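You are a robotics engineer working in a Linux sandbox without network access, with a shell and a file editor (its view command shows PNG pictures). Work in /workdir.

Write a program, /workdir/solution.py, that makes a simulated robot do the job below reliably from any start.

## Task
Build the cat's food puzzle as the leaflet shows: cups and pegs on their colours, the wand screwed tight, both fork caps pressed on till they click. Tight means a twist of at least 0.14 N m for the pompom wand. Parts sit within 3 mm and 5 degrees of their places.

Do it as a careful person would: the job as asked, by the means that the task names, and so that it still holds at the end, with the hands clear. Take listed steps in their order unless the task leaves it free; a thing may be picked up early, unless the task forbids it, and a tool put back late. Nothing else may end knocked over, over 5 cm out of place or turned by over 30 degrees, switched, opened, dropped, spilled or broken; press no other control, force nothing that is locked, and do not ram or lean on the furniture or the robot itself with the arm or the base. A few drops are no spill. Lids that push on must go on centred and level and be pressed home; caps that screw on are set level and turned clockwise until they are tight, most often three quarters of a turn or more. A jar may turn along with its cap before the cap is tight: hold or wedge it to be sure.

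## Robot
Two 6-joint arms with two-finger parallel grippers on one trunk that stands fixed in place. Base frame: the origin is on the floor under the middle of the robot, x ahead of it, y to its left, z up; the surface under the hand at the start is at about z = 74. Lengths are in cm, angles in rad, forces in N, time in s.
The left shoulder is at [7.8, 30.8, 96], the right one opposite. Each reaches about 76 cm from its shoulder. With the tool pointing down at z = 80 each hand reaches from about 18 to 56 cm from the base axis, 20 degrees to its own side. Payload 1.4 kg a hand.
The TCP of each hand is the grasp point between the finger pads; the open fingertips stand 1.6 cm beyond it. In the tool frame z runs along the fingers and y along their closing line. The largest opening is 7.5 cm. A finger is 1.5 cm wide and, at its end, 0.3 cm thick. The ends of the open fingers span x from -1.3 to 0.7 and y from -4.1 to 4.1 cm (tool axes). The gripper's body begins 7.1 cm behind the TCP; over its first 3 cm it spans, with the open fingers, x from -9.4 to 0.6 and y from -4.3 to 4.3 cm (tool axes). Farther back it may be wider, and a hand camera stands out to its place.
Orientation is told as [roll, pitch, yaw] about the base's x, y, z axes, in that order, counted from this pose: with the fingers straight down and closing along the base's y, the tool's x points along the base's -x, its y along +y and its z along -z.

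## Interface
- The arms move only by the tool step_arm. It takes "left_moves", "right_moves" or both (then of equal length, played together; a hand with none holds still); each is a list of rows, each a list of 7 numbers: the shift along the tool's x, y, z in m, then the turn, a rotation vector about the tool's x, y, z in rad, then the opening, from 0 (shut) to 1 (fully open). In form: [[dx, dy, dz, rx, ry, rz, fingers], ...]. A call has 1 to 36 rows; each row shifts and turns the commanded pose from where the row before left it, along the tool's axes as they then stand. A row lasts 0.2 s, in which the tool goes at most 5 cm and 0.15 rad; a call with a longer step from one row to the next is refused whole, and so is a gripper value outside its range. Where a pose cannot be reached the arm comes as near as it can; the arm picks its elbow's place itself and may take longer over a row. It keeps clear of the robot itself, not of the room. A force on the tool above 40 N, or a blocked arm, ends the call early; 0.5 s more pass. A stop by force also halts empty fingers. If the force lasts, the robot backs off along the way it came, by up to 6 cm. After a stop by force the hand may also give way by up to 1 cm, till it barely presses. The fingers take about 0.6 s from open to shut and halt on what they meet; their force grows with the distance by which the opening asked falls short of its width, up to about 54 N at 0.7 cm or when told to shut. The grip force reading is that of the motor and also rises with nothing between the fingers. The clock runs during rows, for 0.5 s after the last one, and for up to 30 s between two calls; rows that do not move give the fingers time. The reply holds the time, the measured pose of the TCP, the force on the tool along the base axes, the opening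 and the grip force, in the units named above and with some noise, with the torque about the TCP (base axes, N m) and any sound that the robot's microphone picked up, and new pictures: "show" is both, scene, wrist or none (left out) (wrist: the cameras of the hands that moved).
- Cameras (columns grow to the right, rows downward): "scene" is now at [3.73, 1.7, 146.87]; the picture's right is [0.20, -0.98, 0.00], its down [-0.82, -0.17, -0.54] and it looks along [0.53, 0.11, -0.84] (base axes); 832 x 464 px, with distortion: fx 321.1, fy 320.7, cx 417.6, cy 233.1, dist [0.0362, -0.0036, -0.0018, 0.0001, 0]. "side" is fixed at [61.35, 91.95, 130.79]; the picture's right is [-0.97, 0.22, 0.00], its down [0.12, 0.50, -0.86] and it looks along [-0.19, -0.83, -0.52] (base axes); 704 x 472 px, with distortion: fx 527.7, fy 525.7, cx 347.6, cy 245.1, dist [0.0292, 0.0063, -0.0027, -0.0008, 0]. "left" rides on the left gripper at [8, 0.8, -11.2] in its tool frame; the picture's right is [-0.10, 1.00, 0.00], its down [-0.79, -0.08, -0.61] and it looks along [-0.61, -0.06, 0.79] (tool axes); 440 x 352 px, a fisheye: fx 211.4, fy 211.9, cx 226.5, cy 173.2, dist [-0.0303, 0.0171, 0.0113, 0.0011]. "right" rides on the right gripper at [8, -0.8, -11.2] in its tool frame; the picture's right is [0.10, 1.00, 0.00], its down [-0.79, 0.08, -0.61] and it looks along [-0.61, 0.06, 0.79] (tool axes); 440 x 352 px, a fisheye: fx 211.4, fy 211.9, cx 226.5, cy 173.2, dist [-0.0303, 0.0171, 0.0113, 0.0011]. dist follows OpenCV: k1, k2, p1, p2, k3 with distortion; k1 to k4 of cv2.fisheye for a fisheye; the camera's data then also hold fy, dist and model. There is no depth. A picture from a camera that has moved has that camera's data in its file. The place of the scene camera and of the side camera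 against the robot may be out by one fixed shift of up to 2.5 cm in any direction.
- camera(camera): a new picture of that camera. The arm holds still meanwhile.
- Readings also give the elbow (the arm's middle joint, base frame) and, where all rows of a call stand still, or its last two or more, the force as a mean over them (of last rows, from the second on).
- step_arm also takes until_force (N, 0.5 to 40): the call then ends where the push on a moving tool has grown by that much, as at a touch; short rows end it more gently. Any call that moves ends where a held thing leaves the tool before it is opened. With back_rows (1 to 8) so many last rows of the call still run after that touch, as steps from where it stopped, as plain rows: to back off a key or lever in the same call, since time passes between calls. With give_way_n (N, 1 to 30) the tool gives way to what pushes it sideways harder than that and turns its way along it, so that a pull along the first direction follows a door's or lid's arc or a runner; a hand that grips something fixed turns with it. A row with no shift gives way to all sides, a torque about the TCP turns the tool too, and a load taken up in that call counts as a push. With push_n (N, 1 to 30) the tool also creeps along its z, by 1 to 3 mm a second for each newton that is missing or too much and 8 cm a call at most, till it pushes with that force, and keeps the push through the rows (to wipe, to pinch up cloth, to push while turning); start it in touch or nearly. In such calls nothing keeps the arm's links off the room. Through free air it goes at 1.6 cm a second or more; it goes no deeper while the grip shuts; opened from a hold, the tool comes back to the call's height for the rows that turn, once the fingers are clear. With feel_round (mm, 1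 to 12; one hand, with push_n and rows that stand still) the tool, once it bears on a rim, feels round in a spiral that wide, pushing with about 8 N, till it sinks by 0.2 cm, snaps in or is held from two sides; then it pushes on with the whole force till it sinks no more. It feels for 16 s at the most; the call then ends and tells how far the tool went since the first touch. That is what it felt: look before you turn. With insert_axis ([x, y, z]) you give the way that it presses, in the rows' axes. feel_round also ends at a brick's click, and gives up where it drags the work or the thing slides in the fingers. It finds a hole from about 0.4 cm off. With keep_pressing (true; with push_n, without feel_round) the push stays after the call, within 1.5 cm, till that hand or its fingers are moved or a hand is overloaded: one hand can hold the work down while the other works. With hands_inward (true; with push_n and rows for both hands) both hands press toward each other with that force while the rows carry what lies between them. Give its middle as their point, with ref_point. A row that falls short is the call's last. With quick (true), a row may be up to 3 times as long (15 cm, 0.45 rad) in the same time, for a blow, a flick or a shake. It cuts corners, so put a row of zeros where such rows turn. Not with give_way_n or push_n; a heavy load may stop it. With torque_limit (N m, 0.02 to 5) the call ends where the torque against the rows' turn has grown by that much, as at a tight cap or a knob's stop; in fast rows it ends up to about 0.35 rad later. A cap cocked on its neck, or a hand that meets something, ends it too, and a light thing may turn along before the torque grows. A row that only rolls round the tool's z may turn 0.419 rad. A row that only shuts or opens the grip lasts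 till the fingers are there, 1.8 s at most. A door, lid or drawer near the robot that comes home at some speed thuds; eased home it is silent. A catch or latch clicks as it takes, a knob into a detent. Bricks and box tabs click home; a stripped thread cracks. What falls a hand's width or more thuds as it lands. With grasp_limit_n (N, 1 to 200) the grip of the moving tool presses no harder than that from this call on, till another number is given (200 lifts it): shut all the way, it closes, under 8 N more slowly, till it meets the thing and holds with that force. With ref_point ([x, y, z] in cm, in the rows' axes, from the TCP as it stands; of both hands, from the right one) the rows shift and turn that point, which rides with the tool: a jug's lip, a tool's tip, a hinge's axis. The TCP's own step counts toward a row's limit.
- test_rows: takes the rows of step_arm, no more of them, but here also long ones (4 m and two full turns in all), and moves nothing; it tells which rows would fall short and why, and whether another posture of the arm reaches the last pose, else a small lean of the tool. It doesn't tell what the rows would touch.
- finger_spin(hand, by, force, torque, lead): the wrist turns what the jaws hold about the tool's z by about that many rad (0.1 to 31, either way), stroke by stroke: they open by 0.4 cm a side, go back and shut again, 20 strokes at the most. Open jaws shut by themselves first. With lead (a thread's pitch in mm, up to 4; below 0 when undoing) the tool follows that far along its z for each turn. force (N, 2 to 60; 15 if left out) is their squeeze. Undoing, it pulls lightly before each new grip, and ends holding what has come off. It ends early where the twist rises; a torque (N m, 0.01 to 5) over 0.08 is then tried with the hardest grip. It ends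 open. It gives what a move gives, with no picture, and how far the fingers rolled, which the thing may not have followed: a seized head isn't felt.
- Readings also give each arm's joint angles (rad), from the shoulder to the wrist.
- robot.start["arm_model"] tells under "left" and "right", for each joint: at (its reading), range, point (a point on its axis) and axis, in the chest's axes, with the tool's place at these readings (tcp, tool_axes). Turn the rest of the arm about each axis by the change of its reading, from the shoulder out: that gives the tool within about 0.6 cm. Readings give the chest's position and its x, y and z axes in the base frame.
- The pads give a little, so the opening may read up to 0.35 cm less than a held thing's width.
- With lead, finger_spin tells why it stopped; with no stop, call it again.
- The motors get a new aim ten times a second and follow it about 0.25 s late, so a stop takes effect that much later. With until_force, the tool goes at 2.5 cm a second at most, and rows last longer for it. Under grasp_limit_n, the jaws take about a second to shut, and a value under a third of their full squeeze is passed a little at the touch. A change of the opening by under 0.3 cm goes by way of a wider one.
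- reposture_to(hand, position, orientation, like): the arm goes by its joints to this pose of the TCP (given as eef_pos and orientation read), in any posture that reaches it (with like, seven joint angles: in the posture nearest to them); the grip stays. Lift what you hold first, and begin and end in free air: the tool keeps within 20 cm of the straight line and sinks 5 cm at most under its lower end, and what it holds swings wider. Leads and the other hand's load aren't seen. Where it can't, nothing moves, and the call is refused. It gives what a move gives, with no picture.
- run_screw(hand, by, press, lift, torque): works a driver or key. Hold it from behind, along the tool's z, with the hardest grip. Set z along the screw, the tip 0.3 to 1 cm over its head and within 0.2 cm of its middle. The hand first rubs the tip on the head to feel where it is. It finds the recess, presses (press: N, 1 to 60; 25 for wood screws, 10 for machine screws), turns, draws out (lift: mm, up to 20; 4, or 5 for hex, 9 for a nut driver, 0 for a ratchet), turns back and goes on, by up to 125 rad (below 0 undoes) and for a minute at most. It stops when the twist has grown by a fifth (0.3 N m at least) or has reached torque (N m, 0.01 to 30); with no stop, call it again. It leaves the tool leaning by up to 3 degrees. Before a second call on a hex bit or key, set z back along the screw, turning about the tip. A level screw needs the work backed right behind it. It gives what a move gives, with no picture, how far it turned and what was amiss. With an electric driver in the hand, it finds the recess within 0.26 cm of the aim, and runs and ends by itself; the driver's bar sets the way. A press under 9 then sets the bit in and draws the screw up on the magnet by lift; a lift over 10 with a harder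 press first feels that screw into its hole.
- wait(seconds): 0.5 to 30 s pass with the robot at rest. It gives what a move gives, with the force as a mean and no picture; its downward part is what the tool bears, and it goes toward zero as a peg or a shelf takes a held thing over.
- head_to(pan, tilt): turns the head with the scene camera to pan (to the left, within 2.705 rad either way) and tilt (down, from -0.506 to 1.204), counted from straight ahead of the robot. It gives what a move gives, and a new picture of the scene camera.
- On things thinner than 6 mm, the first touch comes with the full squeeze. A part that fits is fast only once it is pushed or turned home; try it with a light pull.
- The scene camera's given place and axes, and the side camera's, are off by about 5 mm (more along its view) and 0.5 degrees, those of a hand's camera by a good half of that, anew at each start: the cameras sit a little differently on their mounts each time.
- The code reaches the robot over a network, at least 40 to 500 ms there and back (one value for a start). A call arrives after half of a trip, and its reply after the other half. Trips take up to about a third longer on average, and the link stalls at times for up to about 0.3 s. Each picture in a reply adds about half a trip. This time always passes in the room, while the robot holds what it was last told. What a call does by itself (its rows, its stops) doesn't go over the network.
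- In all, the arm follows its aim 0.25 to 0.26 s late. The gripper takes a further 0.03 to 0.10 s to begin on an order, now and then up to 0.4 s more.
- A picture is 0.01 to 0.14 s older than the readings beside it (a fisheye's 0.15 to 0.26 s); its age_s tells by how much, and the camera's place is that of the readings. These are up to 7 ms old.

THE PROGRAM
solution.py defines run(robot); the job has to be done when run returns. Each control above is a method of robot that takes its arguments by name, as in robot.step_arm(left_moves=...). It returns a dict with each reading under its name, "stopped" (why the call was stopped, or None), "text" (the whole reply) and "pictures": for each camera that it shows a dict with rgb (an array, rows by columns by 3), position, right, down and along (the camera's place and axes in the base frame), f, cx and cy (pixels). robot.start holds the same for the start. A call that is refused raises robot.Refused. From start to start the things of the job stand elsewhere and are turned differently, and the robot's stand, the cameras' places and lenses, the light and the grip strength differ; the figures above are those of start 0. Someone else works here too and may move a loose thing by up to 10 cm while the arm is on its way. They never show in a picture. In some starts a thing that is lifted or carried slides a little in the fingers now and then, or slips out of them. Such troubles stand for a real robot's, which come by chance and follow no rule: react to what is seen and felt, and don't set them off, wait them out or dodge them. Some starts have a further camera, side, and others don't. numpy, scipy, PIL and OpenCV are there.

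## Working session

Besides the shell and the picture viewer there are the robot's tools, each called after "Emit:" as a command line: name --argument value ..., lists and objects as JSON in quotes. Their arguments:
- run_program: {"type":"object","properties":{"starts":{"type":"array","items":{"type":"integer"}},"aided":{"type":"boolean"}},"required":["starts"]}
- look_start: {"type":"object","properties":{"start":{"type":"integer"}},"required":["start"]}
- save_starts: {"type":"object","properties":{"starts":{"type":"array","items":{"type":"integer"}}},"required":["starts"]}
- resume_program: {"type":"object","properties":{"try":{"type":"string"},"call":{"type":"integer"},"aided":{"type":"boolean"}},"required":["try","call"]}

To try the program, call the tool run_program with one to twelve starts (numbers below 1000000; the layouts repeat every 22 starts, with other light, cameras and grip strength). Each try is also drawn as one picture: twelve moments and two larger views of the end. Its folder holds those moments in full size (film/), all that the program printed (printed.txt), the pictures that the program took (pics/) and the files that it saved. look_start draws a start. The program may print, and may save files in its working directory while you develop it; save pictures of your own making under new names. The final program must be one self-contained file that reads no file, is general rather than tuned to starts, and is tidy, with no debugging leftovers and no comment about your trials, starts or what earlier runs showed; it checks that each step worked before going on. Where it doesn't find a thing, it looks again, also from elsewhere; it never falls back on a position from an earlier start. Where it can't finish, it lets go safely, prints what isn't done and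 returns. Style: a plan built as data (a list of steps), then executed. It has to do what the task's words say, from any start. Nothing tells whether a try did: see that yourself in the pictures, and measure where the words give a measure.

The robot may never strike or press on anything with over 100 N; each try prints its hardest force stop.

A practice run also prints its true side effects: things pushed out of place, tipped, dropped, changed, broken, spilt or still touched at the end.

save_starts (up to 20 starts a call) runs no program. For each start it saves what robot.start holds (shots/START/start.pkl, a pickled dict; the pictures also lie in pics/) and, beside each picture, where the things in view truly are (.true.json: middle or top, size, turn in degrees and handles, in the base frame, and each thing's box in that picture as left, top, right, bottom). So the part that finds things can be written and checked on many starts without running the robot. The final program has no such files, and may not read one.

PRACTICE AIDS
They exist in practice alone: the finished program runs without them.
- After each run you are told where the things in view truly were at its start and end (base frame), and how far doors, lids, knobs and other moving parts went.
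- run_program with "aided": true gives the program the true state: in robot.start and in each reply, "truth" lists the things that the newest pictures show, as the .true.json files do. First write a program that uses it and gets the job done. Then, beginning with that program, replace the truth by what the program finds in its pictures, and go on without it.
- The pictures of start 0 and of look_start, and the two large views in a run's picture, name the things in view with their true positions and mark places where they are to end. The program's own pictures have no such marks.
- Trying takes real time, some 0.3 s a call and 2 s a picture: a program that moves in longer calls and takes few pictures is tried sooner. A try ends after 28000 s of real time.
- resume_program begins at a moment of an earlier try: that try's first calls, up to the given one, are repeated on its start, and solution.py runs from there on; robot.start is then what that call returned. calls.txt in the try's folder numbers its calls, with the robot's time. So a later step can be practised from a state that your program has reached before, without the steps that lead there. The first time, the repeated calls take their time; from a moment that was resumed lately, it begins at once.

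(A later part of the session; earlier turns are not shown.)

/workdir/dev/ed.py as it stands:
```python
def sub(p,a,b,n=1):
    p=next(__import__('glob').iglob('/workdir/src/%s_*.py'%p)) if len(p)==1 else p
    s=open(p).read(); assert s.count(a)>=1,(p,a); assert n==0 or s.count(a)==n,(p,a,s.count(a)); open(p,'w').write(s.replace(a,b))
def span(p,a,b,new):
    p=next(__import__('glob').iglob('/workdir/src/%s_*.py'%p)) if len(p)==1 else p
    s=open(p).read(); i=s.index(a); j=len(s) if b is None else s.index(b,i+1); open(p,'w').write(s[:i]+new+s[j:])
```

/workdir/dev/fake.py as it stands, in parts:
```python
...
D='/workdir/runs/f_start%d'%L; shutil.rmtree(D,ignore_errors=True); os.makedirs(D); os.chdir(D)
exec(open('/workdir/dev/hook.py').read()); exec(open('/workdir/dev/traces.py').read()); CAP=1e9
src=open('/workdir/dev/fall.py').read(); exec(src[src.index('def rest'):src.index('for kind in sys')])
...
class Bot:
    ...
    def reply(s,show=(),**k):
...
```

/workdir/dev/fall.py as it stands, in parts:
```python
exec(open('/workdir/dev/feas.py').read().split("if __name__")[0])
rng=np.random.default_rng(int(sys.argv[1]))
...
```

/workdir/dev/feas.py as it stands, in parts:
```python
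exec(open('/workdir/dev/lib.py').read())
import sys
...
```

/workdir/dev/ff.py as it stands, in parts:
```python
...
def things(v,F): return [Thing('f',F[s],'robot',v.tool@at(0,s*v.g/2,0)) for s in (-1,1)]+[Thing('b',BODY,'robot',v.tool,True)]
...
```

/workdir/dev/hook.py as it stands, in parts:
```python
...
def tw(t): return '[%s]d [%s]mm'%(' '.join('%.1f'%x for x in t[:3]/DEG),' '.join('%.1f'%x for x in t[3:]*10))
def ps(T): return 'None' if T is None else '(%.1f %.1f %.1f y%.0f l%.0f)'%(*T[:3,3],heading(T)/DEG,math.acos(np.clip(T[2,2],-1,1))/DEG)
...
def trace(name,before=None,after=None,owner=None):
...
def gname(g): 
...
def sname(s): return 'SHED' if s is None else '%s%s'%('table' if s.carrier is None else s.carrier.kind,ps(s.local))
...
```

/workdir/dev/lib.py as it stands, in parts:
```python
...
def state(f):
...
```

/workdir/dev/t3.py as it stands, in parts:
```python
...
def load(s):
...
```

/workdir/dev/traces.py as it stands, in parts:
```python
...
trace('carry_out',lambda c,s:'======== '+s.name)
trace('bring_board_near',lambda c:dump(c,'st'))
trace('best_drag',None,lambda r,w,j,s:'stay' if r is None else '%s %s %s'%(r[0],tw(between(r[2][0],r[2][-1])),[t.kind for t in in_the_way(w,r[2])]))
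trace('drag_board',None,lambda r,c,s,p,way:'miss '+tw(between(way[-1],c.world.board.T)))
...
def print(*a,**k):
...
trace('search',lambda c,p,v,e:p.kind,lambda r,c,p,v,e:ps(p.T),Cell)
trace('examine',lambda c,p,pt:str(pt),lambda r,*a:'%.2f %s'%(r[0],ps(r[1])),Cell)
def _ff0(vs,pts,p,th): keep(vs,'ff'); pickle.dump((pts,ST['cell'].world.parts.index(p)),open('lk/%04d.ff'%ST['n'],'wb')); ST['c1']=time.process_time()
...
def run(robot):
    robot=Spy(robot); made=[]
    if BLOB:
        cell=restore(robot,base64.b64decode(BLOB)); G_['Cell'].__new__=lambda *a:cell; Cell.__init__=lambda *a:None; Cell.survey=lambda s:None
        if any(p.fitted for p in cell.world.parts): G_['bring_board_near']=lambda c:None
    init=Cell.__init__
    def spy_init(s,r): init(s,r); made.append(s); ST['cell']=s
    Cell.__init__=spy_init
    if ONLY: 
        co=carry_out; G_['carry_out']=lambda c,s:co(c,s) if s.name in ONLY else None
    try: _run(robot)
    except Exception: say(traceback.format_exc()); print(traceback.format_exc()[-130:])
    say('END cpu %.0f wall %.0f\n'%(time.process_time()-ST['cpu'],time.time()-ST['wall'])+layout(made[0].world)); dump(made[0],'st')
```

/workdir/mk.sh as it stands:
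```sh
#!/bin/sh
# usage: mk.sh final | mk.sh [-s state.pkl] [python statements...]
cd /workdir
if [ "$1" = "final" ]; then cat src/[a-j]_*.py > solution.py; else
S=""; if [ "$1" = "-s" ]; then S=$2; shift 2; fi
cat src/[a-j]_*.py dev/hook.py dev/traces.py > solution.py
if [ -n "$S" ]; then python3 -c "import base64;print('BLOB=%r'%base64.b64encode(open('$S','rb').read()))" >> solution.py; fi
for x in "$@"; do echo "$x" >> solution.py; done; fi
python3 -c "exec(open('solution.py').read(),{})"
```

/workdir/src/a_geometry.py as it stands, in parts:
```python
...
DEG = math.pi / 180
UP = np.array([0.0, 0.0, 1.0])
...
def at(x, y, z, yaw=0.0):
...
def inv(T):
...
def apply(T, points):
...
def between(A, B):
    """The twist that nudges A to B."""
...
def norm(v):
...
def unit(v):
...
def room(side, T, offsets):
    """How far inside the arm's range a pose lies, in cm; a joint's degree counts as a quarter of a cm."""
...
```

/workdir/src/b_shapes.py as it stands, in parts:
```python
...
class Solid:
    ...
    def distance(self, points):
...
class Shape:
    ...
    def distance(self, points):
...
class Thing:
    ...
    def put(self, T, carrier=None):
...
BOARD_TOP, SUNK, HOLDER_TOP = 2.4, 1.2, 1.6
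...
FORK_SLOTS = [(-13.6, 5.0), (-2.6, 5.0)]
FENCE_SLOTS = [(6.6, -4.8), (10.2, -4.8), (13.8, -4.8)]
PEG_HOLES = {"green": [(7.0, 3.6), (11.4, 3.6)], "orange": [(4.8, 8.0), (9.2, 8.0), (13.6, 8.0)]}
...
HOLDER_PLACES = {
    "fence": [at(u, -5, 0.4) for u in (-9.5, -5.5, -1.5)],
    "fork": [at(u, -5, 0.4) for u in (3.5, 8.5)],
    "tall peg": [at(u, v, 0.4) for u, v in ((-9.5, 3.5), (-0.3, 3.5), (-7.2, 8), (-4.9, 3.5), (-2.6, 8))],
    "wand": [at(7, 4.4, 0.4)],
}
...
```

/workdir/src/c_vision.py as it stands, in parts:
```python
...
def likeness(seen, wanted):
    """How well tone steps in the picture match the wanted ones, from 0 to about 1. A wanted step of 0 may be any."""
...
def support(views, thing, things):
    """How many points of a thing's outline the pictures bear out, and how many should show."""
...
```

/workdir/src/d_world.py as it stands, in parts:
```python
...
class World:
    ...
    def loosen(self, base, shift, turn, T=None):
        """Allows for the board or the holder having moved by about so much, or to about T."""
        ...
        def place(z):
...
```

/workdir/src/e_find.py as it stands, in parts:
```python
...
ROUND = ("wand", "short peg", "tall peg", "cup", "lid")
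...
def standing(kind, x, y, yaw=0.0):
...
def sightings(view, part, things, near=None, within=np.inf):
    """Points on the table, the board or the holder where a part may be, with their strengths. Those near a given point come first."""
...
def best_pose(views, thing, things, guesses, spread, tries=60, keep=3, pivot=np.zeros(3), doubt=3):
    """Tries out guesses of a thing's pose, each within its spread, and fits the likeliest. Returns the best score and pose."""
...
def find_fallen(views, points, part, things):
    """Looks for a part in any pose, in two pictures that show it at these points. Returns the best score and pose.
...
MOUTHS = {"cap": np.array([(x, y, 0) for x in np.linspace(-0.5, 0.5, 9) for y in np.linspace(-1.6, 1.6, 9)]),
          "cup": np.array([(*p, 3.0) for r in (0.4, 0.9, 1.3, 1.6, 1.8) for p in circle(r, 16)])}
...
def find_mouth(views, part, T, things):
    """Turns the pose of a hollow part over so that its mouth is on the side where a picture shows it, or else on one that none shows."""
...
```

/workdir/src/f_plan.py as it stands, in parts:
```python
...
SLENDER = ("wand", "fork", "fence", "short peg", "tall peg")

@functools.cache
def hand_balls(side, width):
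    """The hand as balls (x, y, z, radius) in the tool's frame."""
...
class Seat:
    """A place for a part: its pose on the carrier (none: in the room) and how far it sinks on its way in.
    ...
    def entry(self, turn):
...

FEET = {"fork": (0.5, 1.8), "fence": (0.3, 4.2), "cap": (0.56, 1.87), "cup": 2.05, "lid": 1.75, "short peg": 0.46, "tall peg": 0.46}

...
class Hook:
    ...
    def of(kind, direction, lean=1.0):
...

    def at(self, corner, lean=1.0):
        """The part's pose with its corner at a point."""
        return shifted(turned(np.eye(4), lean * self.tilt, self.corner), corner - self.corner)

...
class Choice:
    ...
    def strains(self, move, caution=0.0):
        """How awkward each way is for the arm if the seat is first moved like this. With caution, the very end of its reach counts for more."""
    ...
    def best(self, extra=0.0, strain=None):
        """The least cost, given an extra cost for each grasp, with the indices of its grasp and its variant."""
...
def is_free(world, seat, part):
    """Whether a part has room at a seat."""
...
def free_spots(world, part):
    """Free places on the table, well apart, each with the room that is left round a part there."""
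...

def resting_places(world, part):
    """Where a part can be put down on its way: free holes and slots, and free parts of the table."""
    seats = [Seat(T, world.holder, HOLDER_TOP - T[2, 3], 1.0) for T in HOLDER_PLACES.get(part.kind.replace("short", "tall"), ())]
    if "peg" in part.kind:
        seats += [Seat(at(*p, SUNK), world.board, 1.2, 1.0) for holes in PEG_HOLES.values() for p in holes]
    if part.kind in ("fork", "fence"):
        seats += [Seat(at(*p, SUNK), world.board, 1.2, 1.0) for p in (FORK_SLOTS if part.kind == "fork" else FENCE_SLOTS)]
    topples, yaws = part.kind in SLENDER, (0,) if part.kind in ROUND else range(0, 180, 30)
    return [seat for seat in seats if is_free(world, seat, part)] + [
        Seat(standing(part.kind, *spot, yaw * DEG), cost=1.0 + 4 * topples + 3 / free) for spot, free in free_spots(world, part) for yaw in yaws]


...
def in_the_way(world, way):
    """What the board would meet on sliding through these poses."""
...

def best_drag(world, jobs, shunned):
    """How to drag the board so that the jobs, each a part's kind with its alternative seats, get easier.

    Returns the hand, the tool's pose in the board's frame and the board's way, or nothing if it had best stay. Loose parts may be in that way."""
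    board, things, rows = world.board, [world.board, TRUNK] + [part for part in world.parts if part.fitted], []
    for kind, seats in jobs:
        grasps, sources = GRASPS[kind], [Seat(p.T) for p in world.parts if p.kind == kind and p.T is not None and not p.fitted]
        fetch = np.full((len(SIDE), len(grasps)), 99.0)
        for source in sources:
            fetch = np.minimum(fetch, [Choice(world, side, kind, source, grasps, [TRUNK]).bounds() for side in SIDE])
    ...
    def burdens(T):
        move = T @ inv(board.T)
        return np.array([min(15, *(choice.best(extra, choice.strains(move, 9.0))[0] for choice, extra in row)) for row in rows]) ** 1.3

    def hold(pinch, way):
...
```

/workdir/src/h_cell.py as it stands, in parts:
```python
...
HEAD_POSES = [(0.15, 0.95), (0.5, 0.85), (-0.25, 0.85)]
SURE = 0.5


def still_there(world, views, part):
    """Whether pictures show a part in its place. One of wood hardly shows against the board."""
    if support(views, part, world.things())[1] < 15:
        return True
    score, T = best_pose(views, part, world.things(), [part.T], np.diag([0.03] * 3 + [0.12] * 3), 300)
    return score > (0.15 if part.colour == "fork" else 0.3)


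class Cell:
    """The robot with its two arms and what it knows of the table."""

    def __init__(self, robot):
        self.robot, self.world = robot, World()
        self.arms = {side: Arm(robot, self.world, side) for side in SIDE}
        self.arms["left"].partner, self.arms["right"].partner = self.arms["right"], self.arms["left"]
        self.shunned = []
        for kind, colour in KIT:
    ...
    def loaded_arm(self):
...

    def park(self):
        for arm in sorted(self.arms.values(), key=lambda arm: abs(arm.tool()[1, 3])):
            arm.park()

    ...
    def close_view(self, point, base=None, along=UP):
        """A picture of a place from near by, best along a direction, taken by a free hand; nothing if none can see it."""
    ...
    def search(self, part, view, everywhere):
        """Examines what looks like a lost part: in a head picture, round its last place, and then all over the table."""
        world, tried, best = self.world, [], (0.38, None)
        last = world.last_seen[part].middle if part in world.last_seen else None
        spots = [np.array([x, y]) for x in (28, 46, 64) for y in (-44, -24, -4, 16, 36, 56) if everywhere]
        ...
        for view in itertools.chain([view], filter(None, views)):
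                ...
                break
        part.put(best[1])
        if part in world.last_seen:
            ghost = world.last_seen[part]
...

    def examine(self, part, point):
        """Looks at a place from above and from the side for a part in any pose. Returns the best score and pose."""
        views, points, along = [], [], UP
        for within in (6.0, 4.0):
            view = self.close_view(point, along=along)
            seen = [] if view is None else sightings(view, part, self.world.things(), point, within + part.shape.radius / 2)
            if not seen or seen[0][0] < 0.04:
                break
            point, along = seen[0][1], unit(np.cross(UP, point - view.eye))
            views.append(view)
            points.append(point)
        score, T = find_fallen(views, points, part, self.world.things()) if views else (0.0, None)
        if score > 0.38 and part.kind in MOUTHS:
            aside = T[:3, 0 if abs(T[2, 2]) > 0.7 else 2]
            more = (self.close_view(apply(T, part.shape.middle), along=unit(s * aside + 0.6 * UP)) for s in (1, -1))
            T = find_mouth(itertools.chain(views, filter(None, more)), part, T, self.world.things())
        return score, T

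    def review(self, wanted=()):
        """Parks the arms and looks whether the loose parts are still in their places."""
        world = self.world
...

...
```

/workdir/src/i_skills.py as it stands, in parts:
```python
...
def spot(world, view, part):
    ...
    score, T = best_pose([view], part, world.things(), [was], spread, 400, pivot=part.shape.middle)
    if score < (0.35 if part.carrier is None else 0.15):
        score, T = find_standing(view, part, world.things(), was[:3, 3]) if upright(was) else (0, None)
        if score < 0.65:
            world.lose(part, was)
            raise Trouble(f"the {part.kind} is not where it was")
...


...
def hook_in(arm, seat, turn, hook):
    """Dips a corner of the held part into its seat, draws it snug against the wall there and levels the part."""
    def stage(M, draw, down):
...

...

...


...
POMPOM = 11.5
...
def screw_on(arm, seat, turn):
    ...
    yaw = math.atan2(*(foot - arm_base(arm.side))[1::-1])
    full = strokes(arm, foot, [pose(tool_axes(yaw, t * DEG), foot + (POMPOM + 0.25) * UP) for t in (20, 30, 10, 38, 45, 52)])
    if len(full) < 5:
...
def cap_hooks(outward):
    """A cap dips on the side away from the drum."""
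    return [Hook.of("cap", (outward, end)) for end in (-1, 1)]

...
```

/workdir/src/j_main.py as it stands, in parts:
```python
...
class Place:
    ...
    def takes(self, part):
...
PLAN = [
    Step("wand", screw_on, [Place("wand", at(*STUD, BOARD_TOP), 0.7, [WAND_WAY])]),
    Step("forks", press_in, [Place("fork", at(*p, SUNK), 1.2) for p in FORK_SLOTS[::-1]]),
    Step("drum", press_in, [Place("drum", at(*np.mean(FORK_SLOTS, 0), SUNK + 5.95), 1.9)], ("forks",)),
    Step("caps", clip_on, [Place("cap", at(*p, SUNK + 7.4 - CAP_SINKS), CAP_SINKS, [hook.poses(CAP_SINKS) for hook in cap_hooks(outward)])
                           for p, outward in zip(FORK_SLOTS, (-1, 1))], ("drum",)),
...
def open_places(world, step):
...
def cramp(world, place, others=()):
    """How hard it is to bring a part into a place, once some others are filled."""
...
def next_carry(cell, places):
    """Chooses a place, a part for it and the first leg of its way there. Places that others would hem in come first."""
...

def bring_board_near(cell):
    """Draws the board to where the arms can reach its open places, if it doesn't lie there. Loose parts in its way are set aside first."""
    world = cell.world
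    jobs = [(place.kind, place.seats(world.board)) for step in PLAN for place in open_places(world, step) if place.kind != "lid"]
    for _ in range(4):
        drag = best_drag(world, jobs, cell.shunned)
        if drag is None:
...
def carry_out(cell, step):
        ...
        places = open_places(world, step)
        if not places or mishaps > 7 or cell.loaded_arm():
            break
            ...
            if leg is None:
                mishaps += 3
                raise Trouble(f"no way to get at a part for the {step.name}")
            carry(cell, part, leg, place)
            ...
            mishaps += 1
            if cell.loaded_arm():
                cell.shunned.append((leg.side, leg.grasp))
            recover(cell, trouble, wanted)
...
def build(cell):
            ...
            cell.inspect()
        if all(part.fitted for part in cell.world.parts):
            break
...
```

```bash
cd /workdir; cat > /tmp/e1.py <<'EOF'
exec(open('/workdir/dev/ed.py').read())
# --- hooks are for caps only
span('f','FEET = {','    def at(self, corner','''PLUGS = ("fork", "fence", "cap", "cup", "lid", "short peg", "tall peg")


@dataclass
class Hook:
    """A cap's way on to a fork with one corner of its mouth ahead, in the seat's frame.

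    The cap is tilted for that corner to be lowest, lands short of the fork's side and is drawn along pull."""
    corner: np.ndarray
    tilt: np.ndarray
    pull: np.ndarray
    short: np.ndarray

    @staticmethod
    def toward(x, y):
        half, d = np.array([0.56, 1.87, 1]), np.array([x, y, 0.0])
        return Hook(half * d, np.cross(UP, np.minimum(0.22 / half, 11 * DEG) * d), -d, -np.minimum(0.7 * half, 0.4) * d)

''')
sub('f','''"""The part's pose with its corner at a point."""''','''"""The cap's pose with its corner at a point."""''')
sub('h','in FEET','in PLUGS'); sub('i','in FEET','in PLUGS',2)
sub('i','Hook.of("cap", (outward, end))','Hook.toward(outward, end)')
sub('i','"""Dips a corner of the held part into its seat, draws it snug against the wall there and levels the part."""','"""Dips a corner of the held cap over the fork, draws it snug against the fork\'s side and levels the cap."""')
# --- free holes
span('f','def resting_places','@functools.cache\ndef meeting_poses','''def free_holes(world, part):
    """The free holes and slots of holder and board in which a part can stand."""
    seats = [Seat(T, world.holder, HOLDER_TOP - T[2, 3], 1.0) for T in HOLDER_PLACES.get(part.kind.replace("short", "tall"), ())]
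    if "peg" in part.kind:
        seats += [Seat(at(*p, SUNK), world.board, 1.2, 1.0) for holes in PEG_HOLES.values() for p in holes]
    if part.kind in ("fork", "fence"):
        seats += [Seat(at(*p, SUNK), world.board, 1.2, 1.0) for p in (FORK_SLOTS if part.kind == "fork" else FENCE_SLOTS)]
    return [seat for seat in seats if is_free(world, seat, part)]


def resting_places(world, part):
    """Where a part can be put down on its way: free holes and slots, and free parts of the table."""
    topples, yaws = part.kind in SLENDER, (0,) if part.kind in ROUND else range(0, 180, 30)
    return free_holes(world, part) + [
        Seat(standing(part.kind, *spot, yaw * DEG), cost=1.0 + 4 * topples + 3 / free) for spot, free in free_spots(world, part) for yaw in yaws]


''')
span('h','def still_there','class Cell','''def likeness(world, views, part, T, doubt=3):
    """How well pictures show a part at a pose, or within the play that it has in a hole there."""
    return best_pose(views, part, world.things(), [T], np.diag([0.03] * 3 + [0.12] * 3), 300, doubt=doubt)[0]


def still_there(world, views, part):
    """Whether pictures show a part in its place. One of wood hardly shows against the board."""
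    return support(views, part, world.things())[1] < 15 or likeness(world, views, part, part.T) > (0.15 if part.colour == "fork" else 0.3)


''')
sub('h','world, tried, best = self.world, [], (0.38, None)','world, tried, best = self.world, [], (0.38, Seat(None))')
sub('h','        part.put(best[1])\n','        part.put(best[1].T, best[1].carrier)\n')
span('h','    def examine','    def review','''    def examine(self, part, point):
        """Looks at a place from above and from the side for a part, in any pose or standing in a hole. Returns the best score and seat."""
        world, views, points, along = self.world, [], [], UP
        for within in (6.0, 4.0):
            view = self.close_view(point, along=along)
            seen = [] if view is None else sightings(view, part, world.things(), point, within + part.shape.radius / 2)
            if not seen or seen[0][0] < 0.04:
                break
            point, along = seen[0][1], unit(np.cross(UP, point - view.eye))
            views.append(view)
            points.append(point)
        score, T = find_fallen(views, points, part, world.things()) if views else (0.0, None)
        if score > 0.38 and part.kind in MOUTHS:
            aside = T[:3, 0 if abs(T[2, 2]) > 0.7 else 2]
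            more = (self.close_view(apply(T, part.shape.middle), along=unit(s * aside + 0.6 * UP)) for s in (1, -1))
            T = find_mouth(itertools.chain(views, filter(None, more)), part, T, world.things())
        holes = [seat for seat in free_holes(world, part) if views and norm((seat.T[:3, 3] - point)[:2]) < 8]
        return max([(score, Seat(T))] + [(likeness(world, views, part, seat.T, 15) + 0.1, seat) for seat in holes], key=lambda entry: entry[0])

''')
sub('i','''    if score < (0.35 if part.carrier is None else 0.15):
        score, T =''','''    if score < (0.35 if part.carrier is None else 0.15):
        if part.carrier is not None and still_there(world, [view], part):
            return
        score, T =''')
sub('i','foot + (POMPOM + 0.25) * UP) for t in (20, 30, 10, 38, 45, 52)])','foot + (POMPOM + 0.25) * UP) @ at(0.3) for t in (20, 30, 10, 38, 45, 52)])')
# --- board away from a stuck part
sub('f','def best_drag(world, jobs, shunned):\n    """How to drag the board so that the jobs, each a part\'s kind with its alternative seats, get easier.','def best_drag(world, jobs, stuck, shunned):\n    """How to drag the board so that the jobs, each a part\'s kind with its alternative seats, get easier, and stuck parts get more room.')
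sub('f','''        return np.array([min(15, *(choice.best(extra, choice.strains(move, 9.0))[0] for choice, extra in row)) for row in rows]) ** 1.3
''','''        reaching = [min(15, *(choice.best(extra, choice.strains(move, 9.0))[0] for choice, extra in row)) for row in rows]
        apart = [max(0.0, board.shape.distance(apply(inv(T) @ part.T, part.shape.corners)).min()) for part in stuck]
        return np.r_[np.array(reaching) ** 1.3, 60 * np.exp(-np.array(apart) / 2.5)]
''')
sub('j','''def bring_board_near(cell):
    """Draws the board to where the arms can reach its open places, if it doesn't lie there. Loose parts in its way are set aside first."""
''','''def bring_board_near(cell, stuck=()):
    """Draws the board to where the arms can reach its open places, and away from stuck parts. Loose parts in its way are set aside first."""
''')
sub('j','drag = best_drag(world, jobs, cell.shunned)','drag = best_drag(world, jobs, [part for part in stuck if part.T is not None], cell.shunned)')
sub('j','''                mishaps += 3
''','''                mishaps += 2
                bring_board_near(cell, [part for part in world.parts if part.carrier is None and any(place.takes(part) for place in places)])
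''')
sub('/workdir/dev/traces.py',"lambda r,w,j,s:'stay'","lambda r,w,j,k,s:'stay'")
sub('/workdir/dev/traces.py',"trace('bring_board_near',lambda c:","trace('bring_board_near',lambda c,*a:")
sub('/workdir/dev/traces.py',"lambda r,*a:'%.2f %s'%(r[0],ps(r[1])),Cell)","lambda r,*a:'%.2f %s %s'%(r[0],ps(r[1].T),r[1].carrier and r[1].carrier.kind or ''),Cell)")
sub('/workdir/dev/traces.py',"G_['bring_board_near']=lambda c:None","G_['bring_board_near']=lambda c,k=(),f=bring_board_near:k and f(c,k)")
EOF
python3 /tmp/e1.py; grep -n "^def at" -A3 src/a_geometry.py; grep -n "examine\|best_drag\|FEET\|still_there" dev/fake.py dev/feas.py | cut -c1-250; ls runs/041_start119/lk | grep -E "^02[56]" | tr '\n' ' '; ls runs/0[34]*/lk/*.ff | wc -l
```

```text
54:def at(x, y, z, yaw=0.0):
55-    return pose(rz(yaw), (x, y, z))
56-
57-
dev/feas.py:31:        drag=best_drag(w,jobs,[])
0250.pkl 0250.views 0251.pkl 0251.views 0256.ff 0256.pkl 0256.views 0257.pkl 0257.views 0261.ff 0261.pkl 0261.views 0262.pkl 0262.views 0266.ff 0266.pkl 0266.views 0267.pkl 0267.views 119
```

```bash
cd /workdir; cat > /tmp/e2.py <<'EOF'
exec(open('/workdir/dev/ed.py').read())
sub('i','@ at(0.3) for','@ at(0.3, 0, 0) for')
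sub('j','            if cell.loaded_arm():\n                cell.shunned','            if leg and cell.loaded_arm():\n                cell.shunned')
sub('/workdir/dev/feas.py','best_drag(w,jobs,[])','best_drag(w,jobs,[],[])')
EOF
python3 /tmp/e2.py
cat > /tmp/t1.py <<'EOF'
exec(open('/workdir/dev/lib.py').read())
for f in sorted(glob.glob('/workdir/runs/0[34]*/lk/*.ff')):
    try:
        c=state(f[:-3]+'.pkl'); vs=views(f[:-3]+'.pkl'); pts,i=pickle.load(open(f,'rb'))
    except Exception as e: print(f,'skip',repr(e)[:60]); continue
    w=c.world; p=w.parts[i]
    holes=[s for s in free_holes(w,p) if norm((s.T[:3,3]-pts[-1])[:2])<8]
    if holes:
        n=int(f[-7:-3]); line=[l for l in open(f[:-10]+'say.txt',errors='ignore') if '= examine' in l and l[:4].strip().isdigit() and int(l[:4])>=n][:1]
        print(f[14:],p.kind,['%.2f'%likeness(w,vs,p,s.T,15) for s in holes],line[0].split('examine')[1].strip() if line else '')
EOF
cat > /tmp/t2.py <<'EOF'
exec(open('/workdir/dev/lib.py').read())
c=state('/workdir/runs/041_start121/st/0394.pkl'); w=c.world
step=PLAN[4]; places=open_places(w,step); print([p.kind for p in places])
stuck=[p for p in w.parts if p.carrier is None and any(pl.takes(p) for pl in places)]
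jobs=[(place.kind, place.seats(w.board)) for step in PLAN for place in open_places(w, step) if place.kind != "lid"]
for k in range(4):
    print([(p.kind,ps(p.T),w.board.shape.distance(apply(inv(w.board.T)@p.T,p.shape.corners)).min()) for p in stuck],ps(w.board.T))
    t=time.time(); r=best_drag(w,jobs,stuck,[]); print(time.time()-t, r and (r[0],tw(between(r[2][0],r[2][-1])),[t.kind for t in in_the_way(w,r[2])]))
    if r is None: break
    w.loosen(w.board,0,0,r[2][-1])
r=next_carry(c,places); print(r[2] and (r[2].side,gname(r[2].grasp),sname(r[2].seat),r[2].handed))
print([(pl.kind,round(cramp(w,pl),1)) for s in PLAN for pl in open_places(w,s)])
EOF
python3 /tmp/t1.py > /tmp/t1.txt 2>&1 & python3 /tmp/t2.py; wait; cat /tmp/t1.txt
```

```text
['short peg']
[('short peg', '(66.2 -20.1 74.8 y-47 l90)', np.float64(0.3670626041017009))] (54.6 -1.5 74.0 y-80 l0)
5.8665547370910645 ('left', '[0.0 0.0 6.7]d [-103.9 75.1 0.0]mm', ['cup', 'lid'])
[('short peg', '(66.2 -20.1 74.8 y-47 l90)', np.float64(11.159425388303578))] (44.2 6.1 74.0 y-73 l0)
1.5332469940185547 None
('right', 'g0 t45 w1.6', 'board(11.4 3.6 1.2 y0 l0)', False)
[('short peg', np.float64(0.6)), ('fence', np.float64(0.9)), ('fence', np.float64(0.5)), ('fence', np.float64(0.5)), ('cup', np.float64(0.7)), ('cup', np.float64(0.8)), ('cup', np.float64(0.9)), ('lid', np.float64(0.1)), ('lid', np.float64(0.1)), ('lid', np.float64(0.1))]
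Traceback (most recent call last):
  File "/tmp/t1.py", line 10, in <module>
    print(f[14:],p.kind,['%.2f'%likeness(w,vs,p,s.T,15) for s in holes],line[0].split('examine')[1].strip() if line else '')
                                ~~~~~~~~^^^^^^^^^^^^^^^
  File "<string>", line 1963, in likeness
  File "<string>", line 866, in best_pose
  File "<string>", line 605, in seek
TypeError: likeness() missing 2 required positional arguments: 'part' and 'T'
```

```bash
cd /workdir; sed -i 's/likeness(/shown_at(/g' src/h_cell.py /tmp/t1.py; sed -i 's/60 \* np.exp(-np.array(apart) \/ 2.5)/40 * np.exp(-np.array(apart) \/ 2.0)/' src/f_plan.py; python3 /tmp/t1.py > /tmp/t1.txt 2>&1 & python3 /tmp/t2.py; wait; cat /tmp/t1.txt
```

```text
['short peg']
[('short peg', '(66.2 -20.1 74.8 y-47 l90)', np.float64(0.3670626041017009))] (54.6 -1.5 74.0 y-80 l0)
4.836350679397583 ('left', '[0.0 0.0 -26.9]d [-3.6 55.5 0.0]mm', [])
[('short peg', '(66.2 -20.1 74.8 y-47 l90)', np.float64(3.773397529319059))] (54.3 4.1 74.0 y-107 l0)
2.3066823482513428 None
('right', 'g0 t45 w1.6', 'board(11.4 3.6 1.2 y0 l0)', False)
[('short peg', np.float64(0.6)), ('fence', np.float64(0.9)), ('fence', np.float64(0.7)), ('fence', np.float64(0.6)), ('cup', np.float64(1.0)), ('cup', np.float64(1.0)), ('cup', np.float64(1.1)), ('lid', np.float64(0.1)), ('lid', np.float64(0.1)), ('lid', np.float64(0.2))]
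031_start48/lk/0022.ff short peg ['0.00'] 0.61 (59.4 -27.2 74.8 y117 l89)
037_start69/lk/0575.ff short peg ['0.00', '0.02'] 0.55 (51.2 -16.5 74.8 y25 l89)
037_start69/lk/0582.ff short peg ['0.00', '0.00'] 0.53 (51.2 -16.5 74.8 y-134 l90)
037_start69/lk/0589.ff short peg ['0.00', '0.00'] 0.51 (51.2 -16.5 74.7 y26 l88)
037_start69/lk/0596.ff short peg ['0.00', '0.00'] 0.57 (51.2 -16.5 74.7 y28 l88)
037_start69/lk/0602.ff short peg ['0.00', '0.00'] 0.56 (51.2 -16.5 74.7 y28 l88)
037_start69/lk/0866.ff short peg ['0.00', '0.00'] 0.49 (51.1 -16.6 74.8 y-161 l91)
037_start69/lk/0884.ff short peg ['0.05'] 0.27 (53.0 -8.9 77.9 y-96 l142)
037_start69/lk/0906.ff short peg ['0.04'] 0.31 (52.0 -1.2 80.0 y169 l160)
037_start70/lk/0024.ff short peg ['0.01'] 0.65 (59.3 -27.4 74.8 y-88 l90)
037_start70/lk/0497.ff short peg ['0.57', '0.05'] 0.78 (48.4 3.7 75.1 y90 l10)
037_start70/lk/0681.ff fence ['0.01', '0.65'] 0.67 (43.1 -33.1 74.0 y115 l0)
037_start77/lk/0021.ff short peg ['0.12', '0.12'] 0.34 (66.1 -20.9 74.8 y125 l90)
037_start77/lk/0029.ff short peg ['0.08', '0.07', '0.14', '0.14', '0.10'] 0.57 (62.0 -6.5 74.1 y-86 l19)
037_start77/lk/0446.ff short peg ['0.04'] 0.57 (65.8 -20.6 74.7 y51 l88)
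037_start81/lk/0538.ff fence ['0.01', '0.53'] 0.78 (51.6 -32.2 74.8 y89 l14)
037_start81/lk/0551.ff fence ['0.63', '0.12'] 0.66 (52.3 -24.2 74.5 y90 l0)
037_start84/lk/0158.ff fork ['0.01', '0.01'] 0.74 (44.2 -26.3 77.9 y-70 l107)
037_start84/lk/0478.ff tall peg ['0.06', '0.73', '0.03', '0.05'] 0.77 (61.3 -15.7 74.1 y-86 l8)
037_start85/lk/0495.ff fence ['0.60', '0.01'] 0.38 (51.5 -4.5 78.8 y-26 l122)
037_start85/lk/0512.ff fence ['0.41', '0.03'] 0.66 (49.7 -8.8 75.8 y-5 l10)
038_start105/lk/0788.ff short peg ['0.16'] 0.28 (34.0 8.5 78.7 y-50 l104)
038_start105/lk/0793.ff short peg ['0.12'] 0.21 (35.3 11.6 76.5 y153 l9)
038_start105/lk/0835.ff short peg ['0.07'] 0.30 (32.9 6.4 74.8 y166 l51)
038_start105/lk/0843.ff short peg ['0.10'] 0.21 (31.4 11.2 79.5 y-128 l142)
038_start105/lk/0890.ff short peg ['0.04'] 0.37 (29.3 5.8 77.6 y-179 l126)
038_start105/lk/0898.ff short peg ['0.17'] 0.26 (31.7 15.1 77.7 y-75 l68)
038_start90/lk/0580.ff tall peg ['0.05'] 0.67 (48.6 -4.2 77.2 y169 l113)
041_start114/lk/0023.ff short peg ['0.08'] 0.61 (59.1 -27.0 74.8 y-145 l90)
041_start119/lk/0256.ff fork ['0.07', '0.53'] 0.52 (38.8 -31.3 75.6 y75 l0)
041_start119/lk/0261.ff fork ['0.07', '0.50'] 0.53 (38.8 -31.3 75.6 y75 l0)
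041_start119/lk/0266.ff fork ['0.09', '0.51'] 0.56 (39.1 -31.6 81.4 y-102 l180)
041_start120/lk/0131.ff fork ['0.15'] 0.76 (50.5 -33.9 77.4 y-84 l90)
041_start121/lk/0022.ff short peg ['0.06', '0.09'] 0.56 (66.2 -20.1 74.8 y-47 l90)
```

```bash
cd /workdir; cat > /tmp/e3.py <<'EOF'
exec(open('/workdir/dev/ed.py').read())
sub('h','seat.T, 15) + 0.1, seat)','seat.T, 15) + 0.15, seat)')
sub('h','SURE = 0.5\n','SURE = 0.5\nPATIENCE = 3600  # s, after which no further part is picked up\n')
sub('h','''    def park(self):
        for arm in sorted''','''    def is_late(self):
        return max(arm.reply["time_s"] for arm in self.arms.values()) > PATIENCE

    def park(self):
        for arm in sorted''')
sub('j','mishaps > 7 or cell.loaded_arm():','mishaps > 7 or cell.loaded_arm() or cell.is_late():')
sub('j','if all(part.fitted for part in cell.world.parts):','if all(part.fitted for part in cell.world.parts) or cell.is_late():')
EOF
python3 /tmp/e3.py; grep -c time_s dev/fake.py; (timeout 500 python3 dev/fake.py 11 0.0 1 > /tmp/fk1.txt 2>&1 &  timeout 500 python3 dev/fake.py 18 0.02 2 > /tmp/fk2.txt 2>&1; wait); tail -n 5 /tmp/fk1.txt /tmp/fk2.txt; for l in 11 18; do grep -a -E '!!!!|END|next_carry.*none|best_drag|Error' runs/f_start$l/say.txt | cut -c1-160; done
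```

```text
1
==> /tmp/fk1.txt <==
Traceback (most recent call last):
  File "/workdir/dev/fake.py", line 8, in <module>
    J={k:json.load(open(sorted(glob.glob('/workdir/runs/028_start17/pics/*_%s.json'%k))[1])) for k in('left','right','scene')}
                        ~~~~~~~~~~~~~~~~~~~~~~~~~~~~~~~~~~~~~~~~~~~~~~~~~~~~~~~~~~~~~~~^^^
IndexError: list index out of range

==> /tmp/fk2.txt <==
Traceback (most recent call last):
  File "/workdir/dev/fake.py", line 8, in <module>
    J={k:json.load(open(sorted(glob.glob('/workdir/runs/028_start17/pics/*_%s.json'%k))[1])) for k in('left','right','scene')}
                        ~~~~~~~~~~~~~~~~~~~~~~~~~~~~~~~~~~~~~~~~~~~~~~~~~~~~~~~~~~~~~~~^^^
IndexError: list index out of range
grep: runs/f_start11/say.txt: No such file or directory
grep: runs/f_start18/say.txt: No such file or directory
```

```bash
cd /workdir; cat dev/fake.py | cut -c1-260; ls start0/pics
```

```text
# kinematic stand-in robot for logic tests: python3 dev/fake.py LAYOUT SLIP_PROB SEED [statements]
exec(open('/workdir/dev/lib.py').read()); import sys,shutil
L,SLIP,SEED=int(sys.argv[1]),float(sys.argv[2]),int(sys.argv[3]); rng=np.random.default_rng(SEED)
W=state('/workdir/dev/L/%04d.pkl'%L).world
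D='/workdir/runs/f_start%d'%L; shutil.rmtree(D,ignore_errors=True); os.makedirs(D); os.chdir(D)
exec(open('/workdir/dev/hook.py').read()); exec(open('/workdir/dev/traces.py').read()); CAP=1e9
src=open('/workdir/dev/fall.py').read(); exec(src[src.index('def rest'):src.index('for kind in sys')])
J={k:json.load(open(sorted(glob.glob('/workdir/runs/028_start17/pics/*_%s.json'%k))[1])) for k in('left','right','scene')}
RAYS={}
def ground(p):
    P=apply(p.T,p.shape.corners); z=np.full(len(P),TABLE)
    for b,top in((W.board,BOARD_TOP),(W.holder,HOLDER_TOP)): z[b.shape.distance(apply(inv(b.T),P*(1,1,0)+(0,0,TABLE+.5)))<0]=TABLE+top
    return (P[:,2]-z).min()
def seat_of(p):
    S=[W.board.T@pl.local for s in PLAN for pl in s.places if pl.kind.replace('short','tall')==p.kind.replace('short','tall')]+[W.holder.T@T for T in HOLDER_PLACES.get(p.kind.replace('short','tall'),())]
    return next((T for T in S if norm((T-p.T)[:2,3])<(1.2 if p.kind=='cap' else .3) and p.T[2,2]>(.3 if p.kind=='drum' else .9) and p.T[2,3]<T[2,3]+2.5),None)
class Bot:
    Refused=KeyError
    def __init__(s):
        s.aim={k:pose(DOWN,(25,45*v,98)) for k,v in SIDE.items()}; s.T=dict(s.aim); s.w={k:7.5 for k in SIDE}; s.held={k:None for k in SIDE}; s.f={k:0 for k in SIDE}; s.t=0; s.turn=0; s.snap=set()
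        s.start=s.reply(['left','right'])
    def pic(s,k):
        j=dict(J[k]); size=(464,832) if k=='scene' else (352,440)
        if k!='scene':
            C=s.T[k]@pose(rot(rotvec(np.array([[-.1*SIDE[k],1,0],[-.79,-.08*SIDE[k],-.61],[-.61,-.06*SIDE[k],.79]]).T)),LENS+(0,.8*SIDE[k],0)); j.update(position=C[:3,3],right=C[:3,0],down=C[:3,1],along=C[:3,2])
        j['rgb']=np.zeros(size+(3,),np.uint8); v=View(j)
        if k not in RAYS: RAYS[k]=v.rays(np.mgrid[:size[0],:size[1]][::-1].reshape(2,-1).T)@v.T[:3,:3]
        hands=[t for h in SIDE for t in gripper(s.T[h],s.w[h])[:2 if h==k else 5]]
        c=cast(v.eye,RAYS[k]@v.T[:3,:3].T,W.things()+hands)[2].reshape(size+(3,))
        j['rgb']=np.uint8(np.clip(cv2.GaussianBlur(c,(0,0),.7)+rng.normal(0,2,c.shape),0,255)); return j
    def reply(s,show=(),**k):
        r=dict(time_s=s.t,stopped=None,text='',pictures={c:s.pic(c) for c in show})
        for h in SIDE: r.update({h+'_eef_pos':s.T[h][:3,3],h+'_orientation':Rotation.from_matrix(s.T[h][:3,:3]@DOWN).as_euler('xyz'),h+'_joint angles':np.insert(joints(h,s.T[h])[0],2,0),h+'_grip_width':s.w[h],h+'_force':[0,0,s.f[h]],h+'_wrist_torque':[0,0,floa
        r.update(k); return r
    def release(s,h,fell=False):
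        p=s.held[h][0]; s.held[h]=None
        if any(x and x[0] is p for x in s.held.values()): return
        T=None if fell else seat_of(p)
        if p.kind=='wand' and T is None: s.turn=0
        if T is not None: p.T=T; return
        if fell or not upright(p.T): p.T=rest(p.kind,Rotation.random(random_state=rng).as_matrix() if fell else p.T[:3,:3],p.middle[:2]+fell*rng.normal(0,4,2))
        p.T=raised(p.T,-ground(p))
        if fell: say('### FELL',p.kind,ps(p.T))
    def step_arm(s,show='none',left_moves=None,right_moves=None,**o):
        h='left' if left_moves else 'right'; k={}; worst=(9,'')
        for r in left_moves or right_moves:
            assert norm(r[:3])<=.05 and norm(r[3:6])<=.15 and 0<=r[6]<=1
            was=s.T[h]; s.aim[h]=s.aim[h]@pose(rot(r[3:6]),np.array(r[:3])*100); s.T[h]=s.aim[h]; s.t+=.2; s.f[h]=0
            if s.held[h] and r[6]*7.5>s.w[h]: s.release(h)
            if s.held[h]:
                p,G=s.held[h]; T=seat_of(p); T=T if T is not None and (p.T-T)[2,3]<1.15 else None; p.T=s.T[h]@G; T=seat_of(p) if T is None else T; gap=ground(p) if T is None else (p.T-T)[2,3]-.3*(p.kind=='wand' and s.turn==0)
                if gap<0:
                    Jq=slopes(lambda q:forward(h,q)[0],joints(h,s.T[h])[0]); lev=(p.T-s.T[h])[:3,3]; give=Jq@(Jq.T@np.r_[np.cross(lev,UP),UP]/STIFFNESS)
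                    s.f[h]=float(-gap/(give[5]+np.cross(give[:3],lev)[2])); s.T[h]=nudged(s.T[h],give*s.f[h]); p.T=s.T[h]@G
                if T is not None and (p.T-T)[2,3]<(.5 if p.kind in('cap','wand','lid') else 1): s.T[h]=shifted(s.T[h],(T-p.T)[:3,3]*(1,1,0)); p.T=s.T[h]@G
                if T is not None and p.kind=='cap' and s.f[h]>6: k['heard']='snap'
                if T is not None and p.kind=='wand' and 'torque_limit' in o: s.turn-=between(was,s.T[h])[2]
                if gap>4 and norm(r[:3])>.01 and rng.random()<SLIP: s.release(h,True)
            if not s.held[h]:
                if r[6]*7.5<s.w[h]-.05:
                    g=np.mgrid[-1.5:.61:.3,-s.w[h]/2:s.w[h]/2:.05,-1:1.5:.3].reshape(3,-1).T
                    for p in W.parts+[W.board]:
                        y=g[p.shape.distance(apply(inv(p.T)@s.T[h],g))<0,1]
                        if len(y) and np.ptp(y)>r[6]*7.5 and p is not W.board: s.w[h]=np.ptp(y); p.T=shifted(p.T,-s.T[h][:3,1]*(y.max()+y.min())/2); s.held[h]=(p,inv(s.T[h])@p.T); break
                if not s.held[h]: s.w[h]=r[6]*7.5
            B=placed(hand_balls(h,round(s.w[h],1)),s.T[h])
            worst=min([worst]+[(clearance(B,[t],1),t.kind) for t in W.things([x[0] for x in s.held.values() if x])+whole_hand(s.T[OTHER[h]],s.w[OTHER[h]],0) if norm(t.middle-s.T[h][:3,3])<t.shape.radius+25])
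        if worst[0]<-.25: say('### HIT %.2f %s'%worst,h)
        s.t+=.5; return s.reply([h] if show=='wrist' else [],**k)
    def test_rows(s,**k): return {'text':''}
    def head_to(s,**k): return s.reply(['scene'])
    def reposture_to(s,**k): s.aim[k['hand']]=s.T[k['hand']]; return s.reply()
jobs=[(place.kind,place.seats(W.board)) for step in PLAN for place in step.places if place.kind!="lid"]
def drag_board(c,side,pinch,way):
    M=way[-1]@inv(c.world.board.T); on=[p for p in W.parts if seat_of(p) is not None and W.board.shape.distance(apply(inv(W.board.T),[p.middle*(1,1,0)+(0,0,75)]))[0]<0]
    say('### DRAG',tw(between(way[0],way[-1]))); B=M@W.board.T; W.x[W.SLOTS['board']]=heading(B),B[0,3],B[1,3]; W.board.T=B
    for p in on: p.T=M@p.T
    c.world.loosen(c.world.board,.7,.08,way[-1]); c.close_view(c.world.board.middle,c.world.board)
for x in sys.argv[4:]: exec(x)
run(Bot())
print(L,'truly off:',[(p.kind,ps(p.T)) for p in W.parts if not any(pl.takes(p) and norm((W.board.T@pl.local-p.T)[:3,3])<.3 for s in PLAN for pl in s.places)])
000_left.json
000_left.png
000_right.json
000_right.png
000_scene.json
000_scene.png
000_side.json
000_side.png
```

```bash
cd /workdir; sed -i "s#sorted(glob.glob('/workdir/runs/028_start17/pics/\*_%s.json'%k))\[1\]#'/workdir/start0/pics/000_%s.json'%k#" dev/fake.py; (timeout 560 python3 dev/fake.py 11 0.0 1 > /tmp/fk1.txt 2>&1 &  timeout 560 python3 dev/fake.py 18 0.003 2 > /tmp/fk2.txt 2>&1; wait); tail -n 5 /tmp/fk1.txt /tmp/fk2.txt; for l in 11 18; do grep -a -E '!!!!|END|next_carry.*none|best_drag|Error|###' runs/f_start$l/say.txt | cut -c1-160; done
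```

```text
==> /tmp/fk1.txt <==
the puzzle is built
11 truly off: []

==> /tmp/fk2.txt <==
the puzzle is built
18 truly off: []
  20   71s   = best_drag left [0.0 0.0 16.5]d [-44.4 -6.5 0.0]mm []
  20   71s   ### DRAG [0.0 0.0 16.5]d [-44.4 -6.5 0.0]mm
  22   83s   = best_drag stay
 196  419s       ### HIT -0.25 fork left
 305  588s    ### HIT -0.80 short peg right
 317  630s    ### HIT -0.83 short peg right
 329  671s    ### HIT -0.84 short peg right
 341  713s    ### HIT -0.80 short peg right
 353  755s    ### HIT -0.84 short peg right
 648 1289s  END cpu 181 wall 183
  16   52s   = best_drag left [0.0 0.0 -17.6]d [-117.6 18.6 0.0]mm ['lid', 'short peg']
  53  105s   ### DRAG [0.0 0.0 -17.6]d [-117.6 18.6 0.0]mm
  55  113s   = best_drag stay
 177  349s       ### HIT -0.34 drum left
 178  350s       ### HIT -0.73 drum left
 179  352s       ### HIT -0.92 drum left
 180  353s       ### HIT -1.23 drum left
 181  356s      ### HIT -1.43 drum left
 205  402s       ### HIT -0.37 drum left
 206  403s       ### HIT -0.49 drum left
 207  407s      ### HIT -0.63 drum left
 389  732s      ### FELL fence (50.7 13.2 76.7 y-111 l90)
 390  739s   recover !!!! Trouble: the fence slipped out of the fingers
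 701 1343s  END cpu 140 wall 142
```

```bash
cd /workdir; grep -a -E 'next_carry' runs/f_start11/say.txt | sed -n 7,24p | cut -c1-170; awk '$1>=160 && $1<=182' runs/f_start18/say.txt | cut -c1-170 | head -50
```

```text
 179  384s   = next_carry black cap at (30.6 31.5 74.0 y-167 l0) left g1 t15 w4.2 -> board(-13.6 5.0 7.8 y0 l0) (0s cpu; total cpu 47 wall 47)
 206  431s   = next_carry green short peg at (38.5 -22.4 74.0 y0 l0) right g6 t37 w1.6 -> board(7.0 3.6 1.2 y0 l0) (3s cpu; total cpu 53 wall 53)
 230  467s   = next_carry orange tall peg at (60.4 -32.3 74.4 y-88 l0) right g8 t50 w1.6 -> board(4.8 8.0 1.2 y0 l0) (5s cpu; total cpu 62 wall 62)
 254  506s   = next_carry orange tall peg at (60.1 -23.1 74.4 y-88 l0) right g7 t44 w1.6 -> board(9.2 8.0 1.2 y0 l0) (5s cpu; total cpu 69 wall 69)
 278  534s   = next_carry orange tall peg at (64.7 -25.2 74.4 y-88 l0) right g7 t44 w1.6 -> board(13.6 8.0 1.2 y0 l0) (4s cpu; total cpu 76 wall 76)
 301  573s   = next_carry green short peg at (64.1 -16.1 74.8 y90 l90) right g-1 t89 w0.0 -> SHED (4s cpu; total cpu 82 wall 82)
 314  622s   = next_carry green short peg at (64.1 -16.2 74.8 y90 l90) right g-1 t89 w0.0 -> SHED (4s cpu; total cpu 90 wall 90)
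 326  663s   = next_carry green short peg at (64.1 -16.2 74.8 y90 l90) right g-1 t89 w0.0 -> SHED (4s cpu; total cpu 97 wall 98)
 338  705s   = next_carry green short peg at (64.1 -16.2 74.8 y90 l90) right g-1 t89 w0.0 -> SHED (4s cpu; total cpu 105 wall 106)
 350  747s   = next_carry green short peg at (64.1 -16.2 74.8 y90 l90) right g-1 t89 w0.0 -> SHED (4s cpu; total cpu 112 wall 114)
 362  788s   = next_carry green short peg at (64.1 -16.2 74.8 y90 l90) right g-1 t87 w1.6 -> SHED (4s cpu; total cpu 120 wall 121)
 377  825s   = next_carry green short peg at (38.8 -11.1 74.8 y119 l90) left g31 t135 w1.6 HANDED -> board(11.4 3.6 1.2 y0 l0) (13s cpu; total cpu 138 wall 139)
 416  894s   = next_carry teal fence at (51.7 -27.3 74.4 y-88 l0) right g7 t44 w0.6 -> board(6.6 -4.8 1.2 y0 l0) (0s cpu; total cpu 142 wall 144)
 440  932s   = next_carry teal fence at (51.8 -31.3 74.4 y-88 l0) right g4 t20 w0.6 -> board(10.2 -4.8 1.2 y0 l0) (0s cpu; total cpu 145 wall 146)
 462  959s   = next_carry teal fence at (51.6 -23.3 74.4 y-88 l0) right g4 t20 w0.6 -> board(13.8 -4.8 1.2 y0 l0) (0s cpu; total cpu 147 wall 149)
 486  987s   = next_carry red cup at (55.7 25.3 74.0 y3 l0) left g4 t20 w4.1 -> board(-12.2 -6.6 1.2 y0 l0) (2s cpu; total cpu 153 wall 154)
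 511 1031s   = next_carry yellow cup at (39.4 29.4 74.0 y2 l0) left g2 t0 w4.1 -> board(-6.2 -6.6 1.2 y0 l0) (2s cpu; total cpu 157 wall 159)
 537 1073s   = next_carry blue cup at (37.4 -1.9 74.0 y3 l0) left g5 t30 w4.1 -> board(-0.2 -6.6 1.2 y0 l0) (1s cpu; total cpu 162 wall 163)
 161  312s    = look l good 129 bias [-0.0 0.0 0.0]d [0.0 0.0 0.1]mm
 161  312s    = still_there True 0.96 off [0.1 -0.3 0.1]d [0.2 0.4 0.4]mm
 161  312s  carry_out ======== caps
 161  312s   = next_carry black cap at (43.3 46.6 74.0 y1 l0) left g3 t10 w4.2 -> board(-13.6 5.0 7.8 y0 l0) (1s cpu; total cpu 47 wall 48)
 161  312s   pick cap
 163  321s    = look l good 264 bias [0.0 0.0 -0.0]d [-0.0 -0.0 -0.0]mm
 163  321s    = spot 0.93 moved [0.0 0.0 -0.1]d [0.8 -0.4 -0.5]mm
 165  323s    = reach_in miss [-0.0 -0.0 -0.0]d [-0.0 0.0 -0.0]mm
 166  324s    = look l good 195 bias [0.0 0.0 -0.0]d [0.1 -0.1 -0.0]mm
 167  325s    mv lag [-0. -0. -0.] F [0, 0, 0] Tq [0, 0, 0.3] w 4.1 0 
 168  326s   picked lag [-0. -0. -0.] F [0, 0, 0] Tq [0, 0, 0.3] w 4.1 0 
 168  326s   clip_on tilt 10 view -0.74 0.06 room 8.8 gap 0.2
 168  326s    hook_in pull [ 1. -1.]
 171  343s      = ask_to_watch far 33 along 0.72 cpu 0.7
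 171  343s      = look r good 393 bias [-0.0 0.0 0.0]d [-0.0 0.1 -0.1]mm
 172  344s      = look l good 208 bias [-0.0 -0.0 0.0]d [0.0 -0.0 0.0]mm
 172  344s      = look_at_load 44/45 4/4 moved [-0.4 0.1 -0.1]d [-0.0 -0.3 -0.4]mm
 174  346s      = look r good 396 bias [-0.0 0.0 0.0]d [0.0 0.1 -0.0]mm
 175  347s      = look l good 214 bias [-0.0 0.0 0.0]d [0.0 -0.0 0.0]mm
 175  347s      = look_at_load 43/44 14/15 moved [0.3 0.0 0.0]d [0.0 0.1 0.1]mm
 175  347s     = hover [-6.6 -11.3 -0.0]d [-4.1 4.2 14.4]mm
 176  348s     bear [-6.4 -10.8 -0.0]d [-4.7 5.5 7.4]mm lag [-0. -0.  0.] F [0, 0, 0] Tq [0, 0, 0.3] w 4.1 0 
 177  349s     bear [-7.6 -12.1 0.1]d [6.0 -5.3 8.3]mm lag [-0. -0.  0.] F [0, 0, 0] Tq [0, 0, 0.3] w 4.1 0 
 177  349s       ### HIT -0.34 drum left
 178  350s     bear [-7.8 -12.3 0.1]d [13.0 -11.5 6.7]mm lag [-0. -0.  0.] F [0, 0, 0] Tq [0, 0, 0.3] w 4.1 0 
 178  350s       ### HIT -0.73 drum left
 179  352s     bear [-7.8 -12.3 0.1]d [20.0 -17.7 5.1]mm lag [-0. -0.  0.] F [0, 0, 0] Tq [0, 0, 0.3] w 4.1 0 
 179  352s       ### HIT -0.92 drum left
 180  353s     bear [-7.8 -12.3 0.1]d [26.9 -24.0 3.5]mm lag [-0. -0.  0.] F [0, 0, 0] Tq [0, 0, 0.3] w 4.1 0 
 180  353s       ### HIT -1.23 drum left
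 181  356s     bear [-1.0 -1.2 0.0]d [33.7 -29.9 -3.0]mm lag [-0. -0.  0.] F [0, 0, 0] Tq [0, 0, 0.3] w 4.1 0 
 181  356s      ### HIT -1.43 drum left
 182  358s    bear [-0.6 0.2 0.0]d [-0.0 0.0 -0.0]mm lag [-1.61  1.26 -7.37] F [0, 0, 8.790890460977154] Tq [0, 0, 0.3] w 4.1 0 
 182  358s   let_go 
```

```bash
cd /workdir; ./mk.sh 'CAP=5000'; rm -rf /tmp/src_042; cp -r src /tmp/src_042
```

```text
(no output)
```

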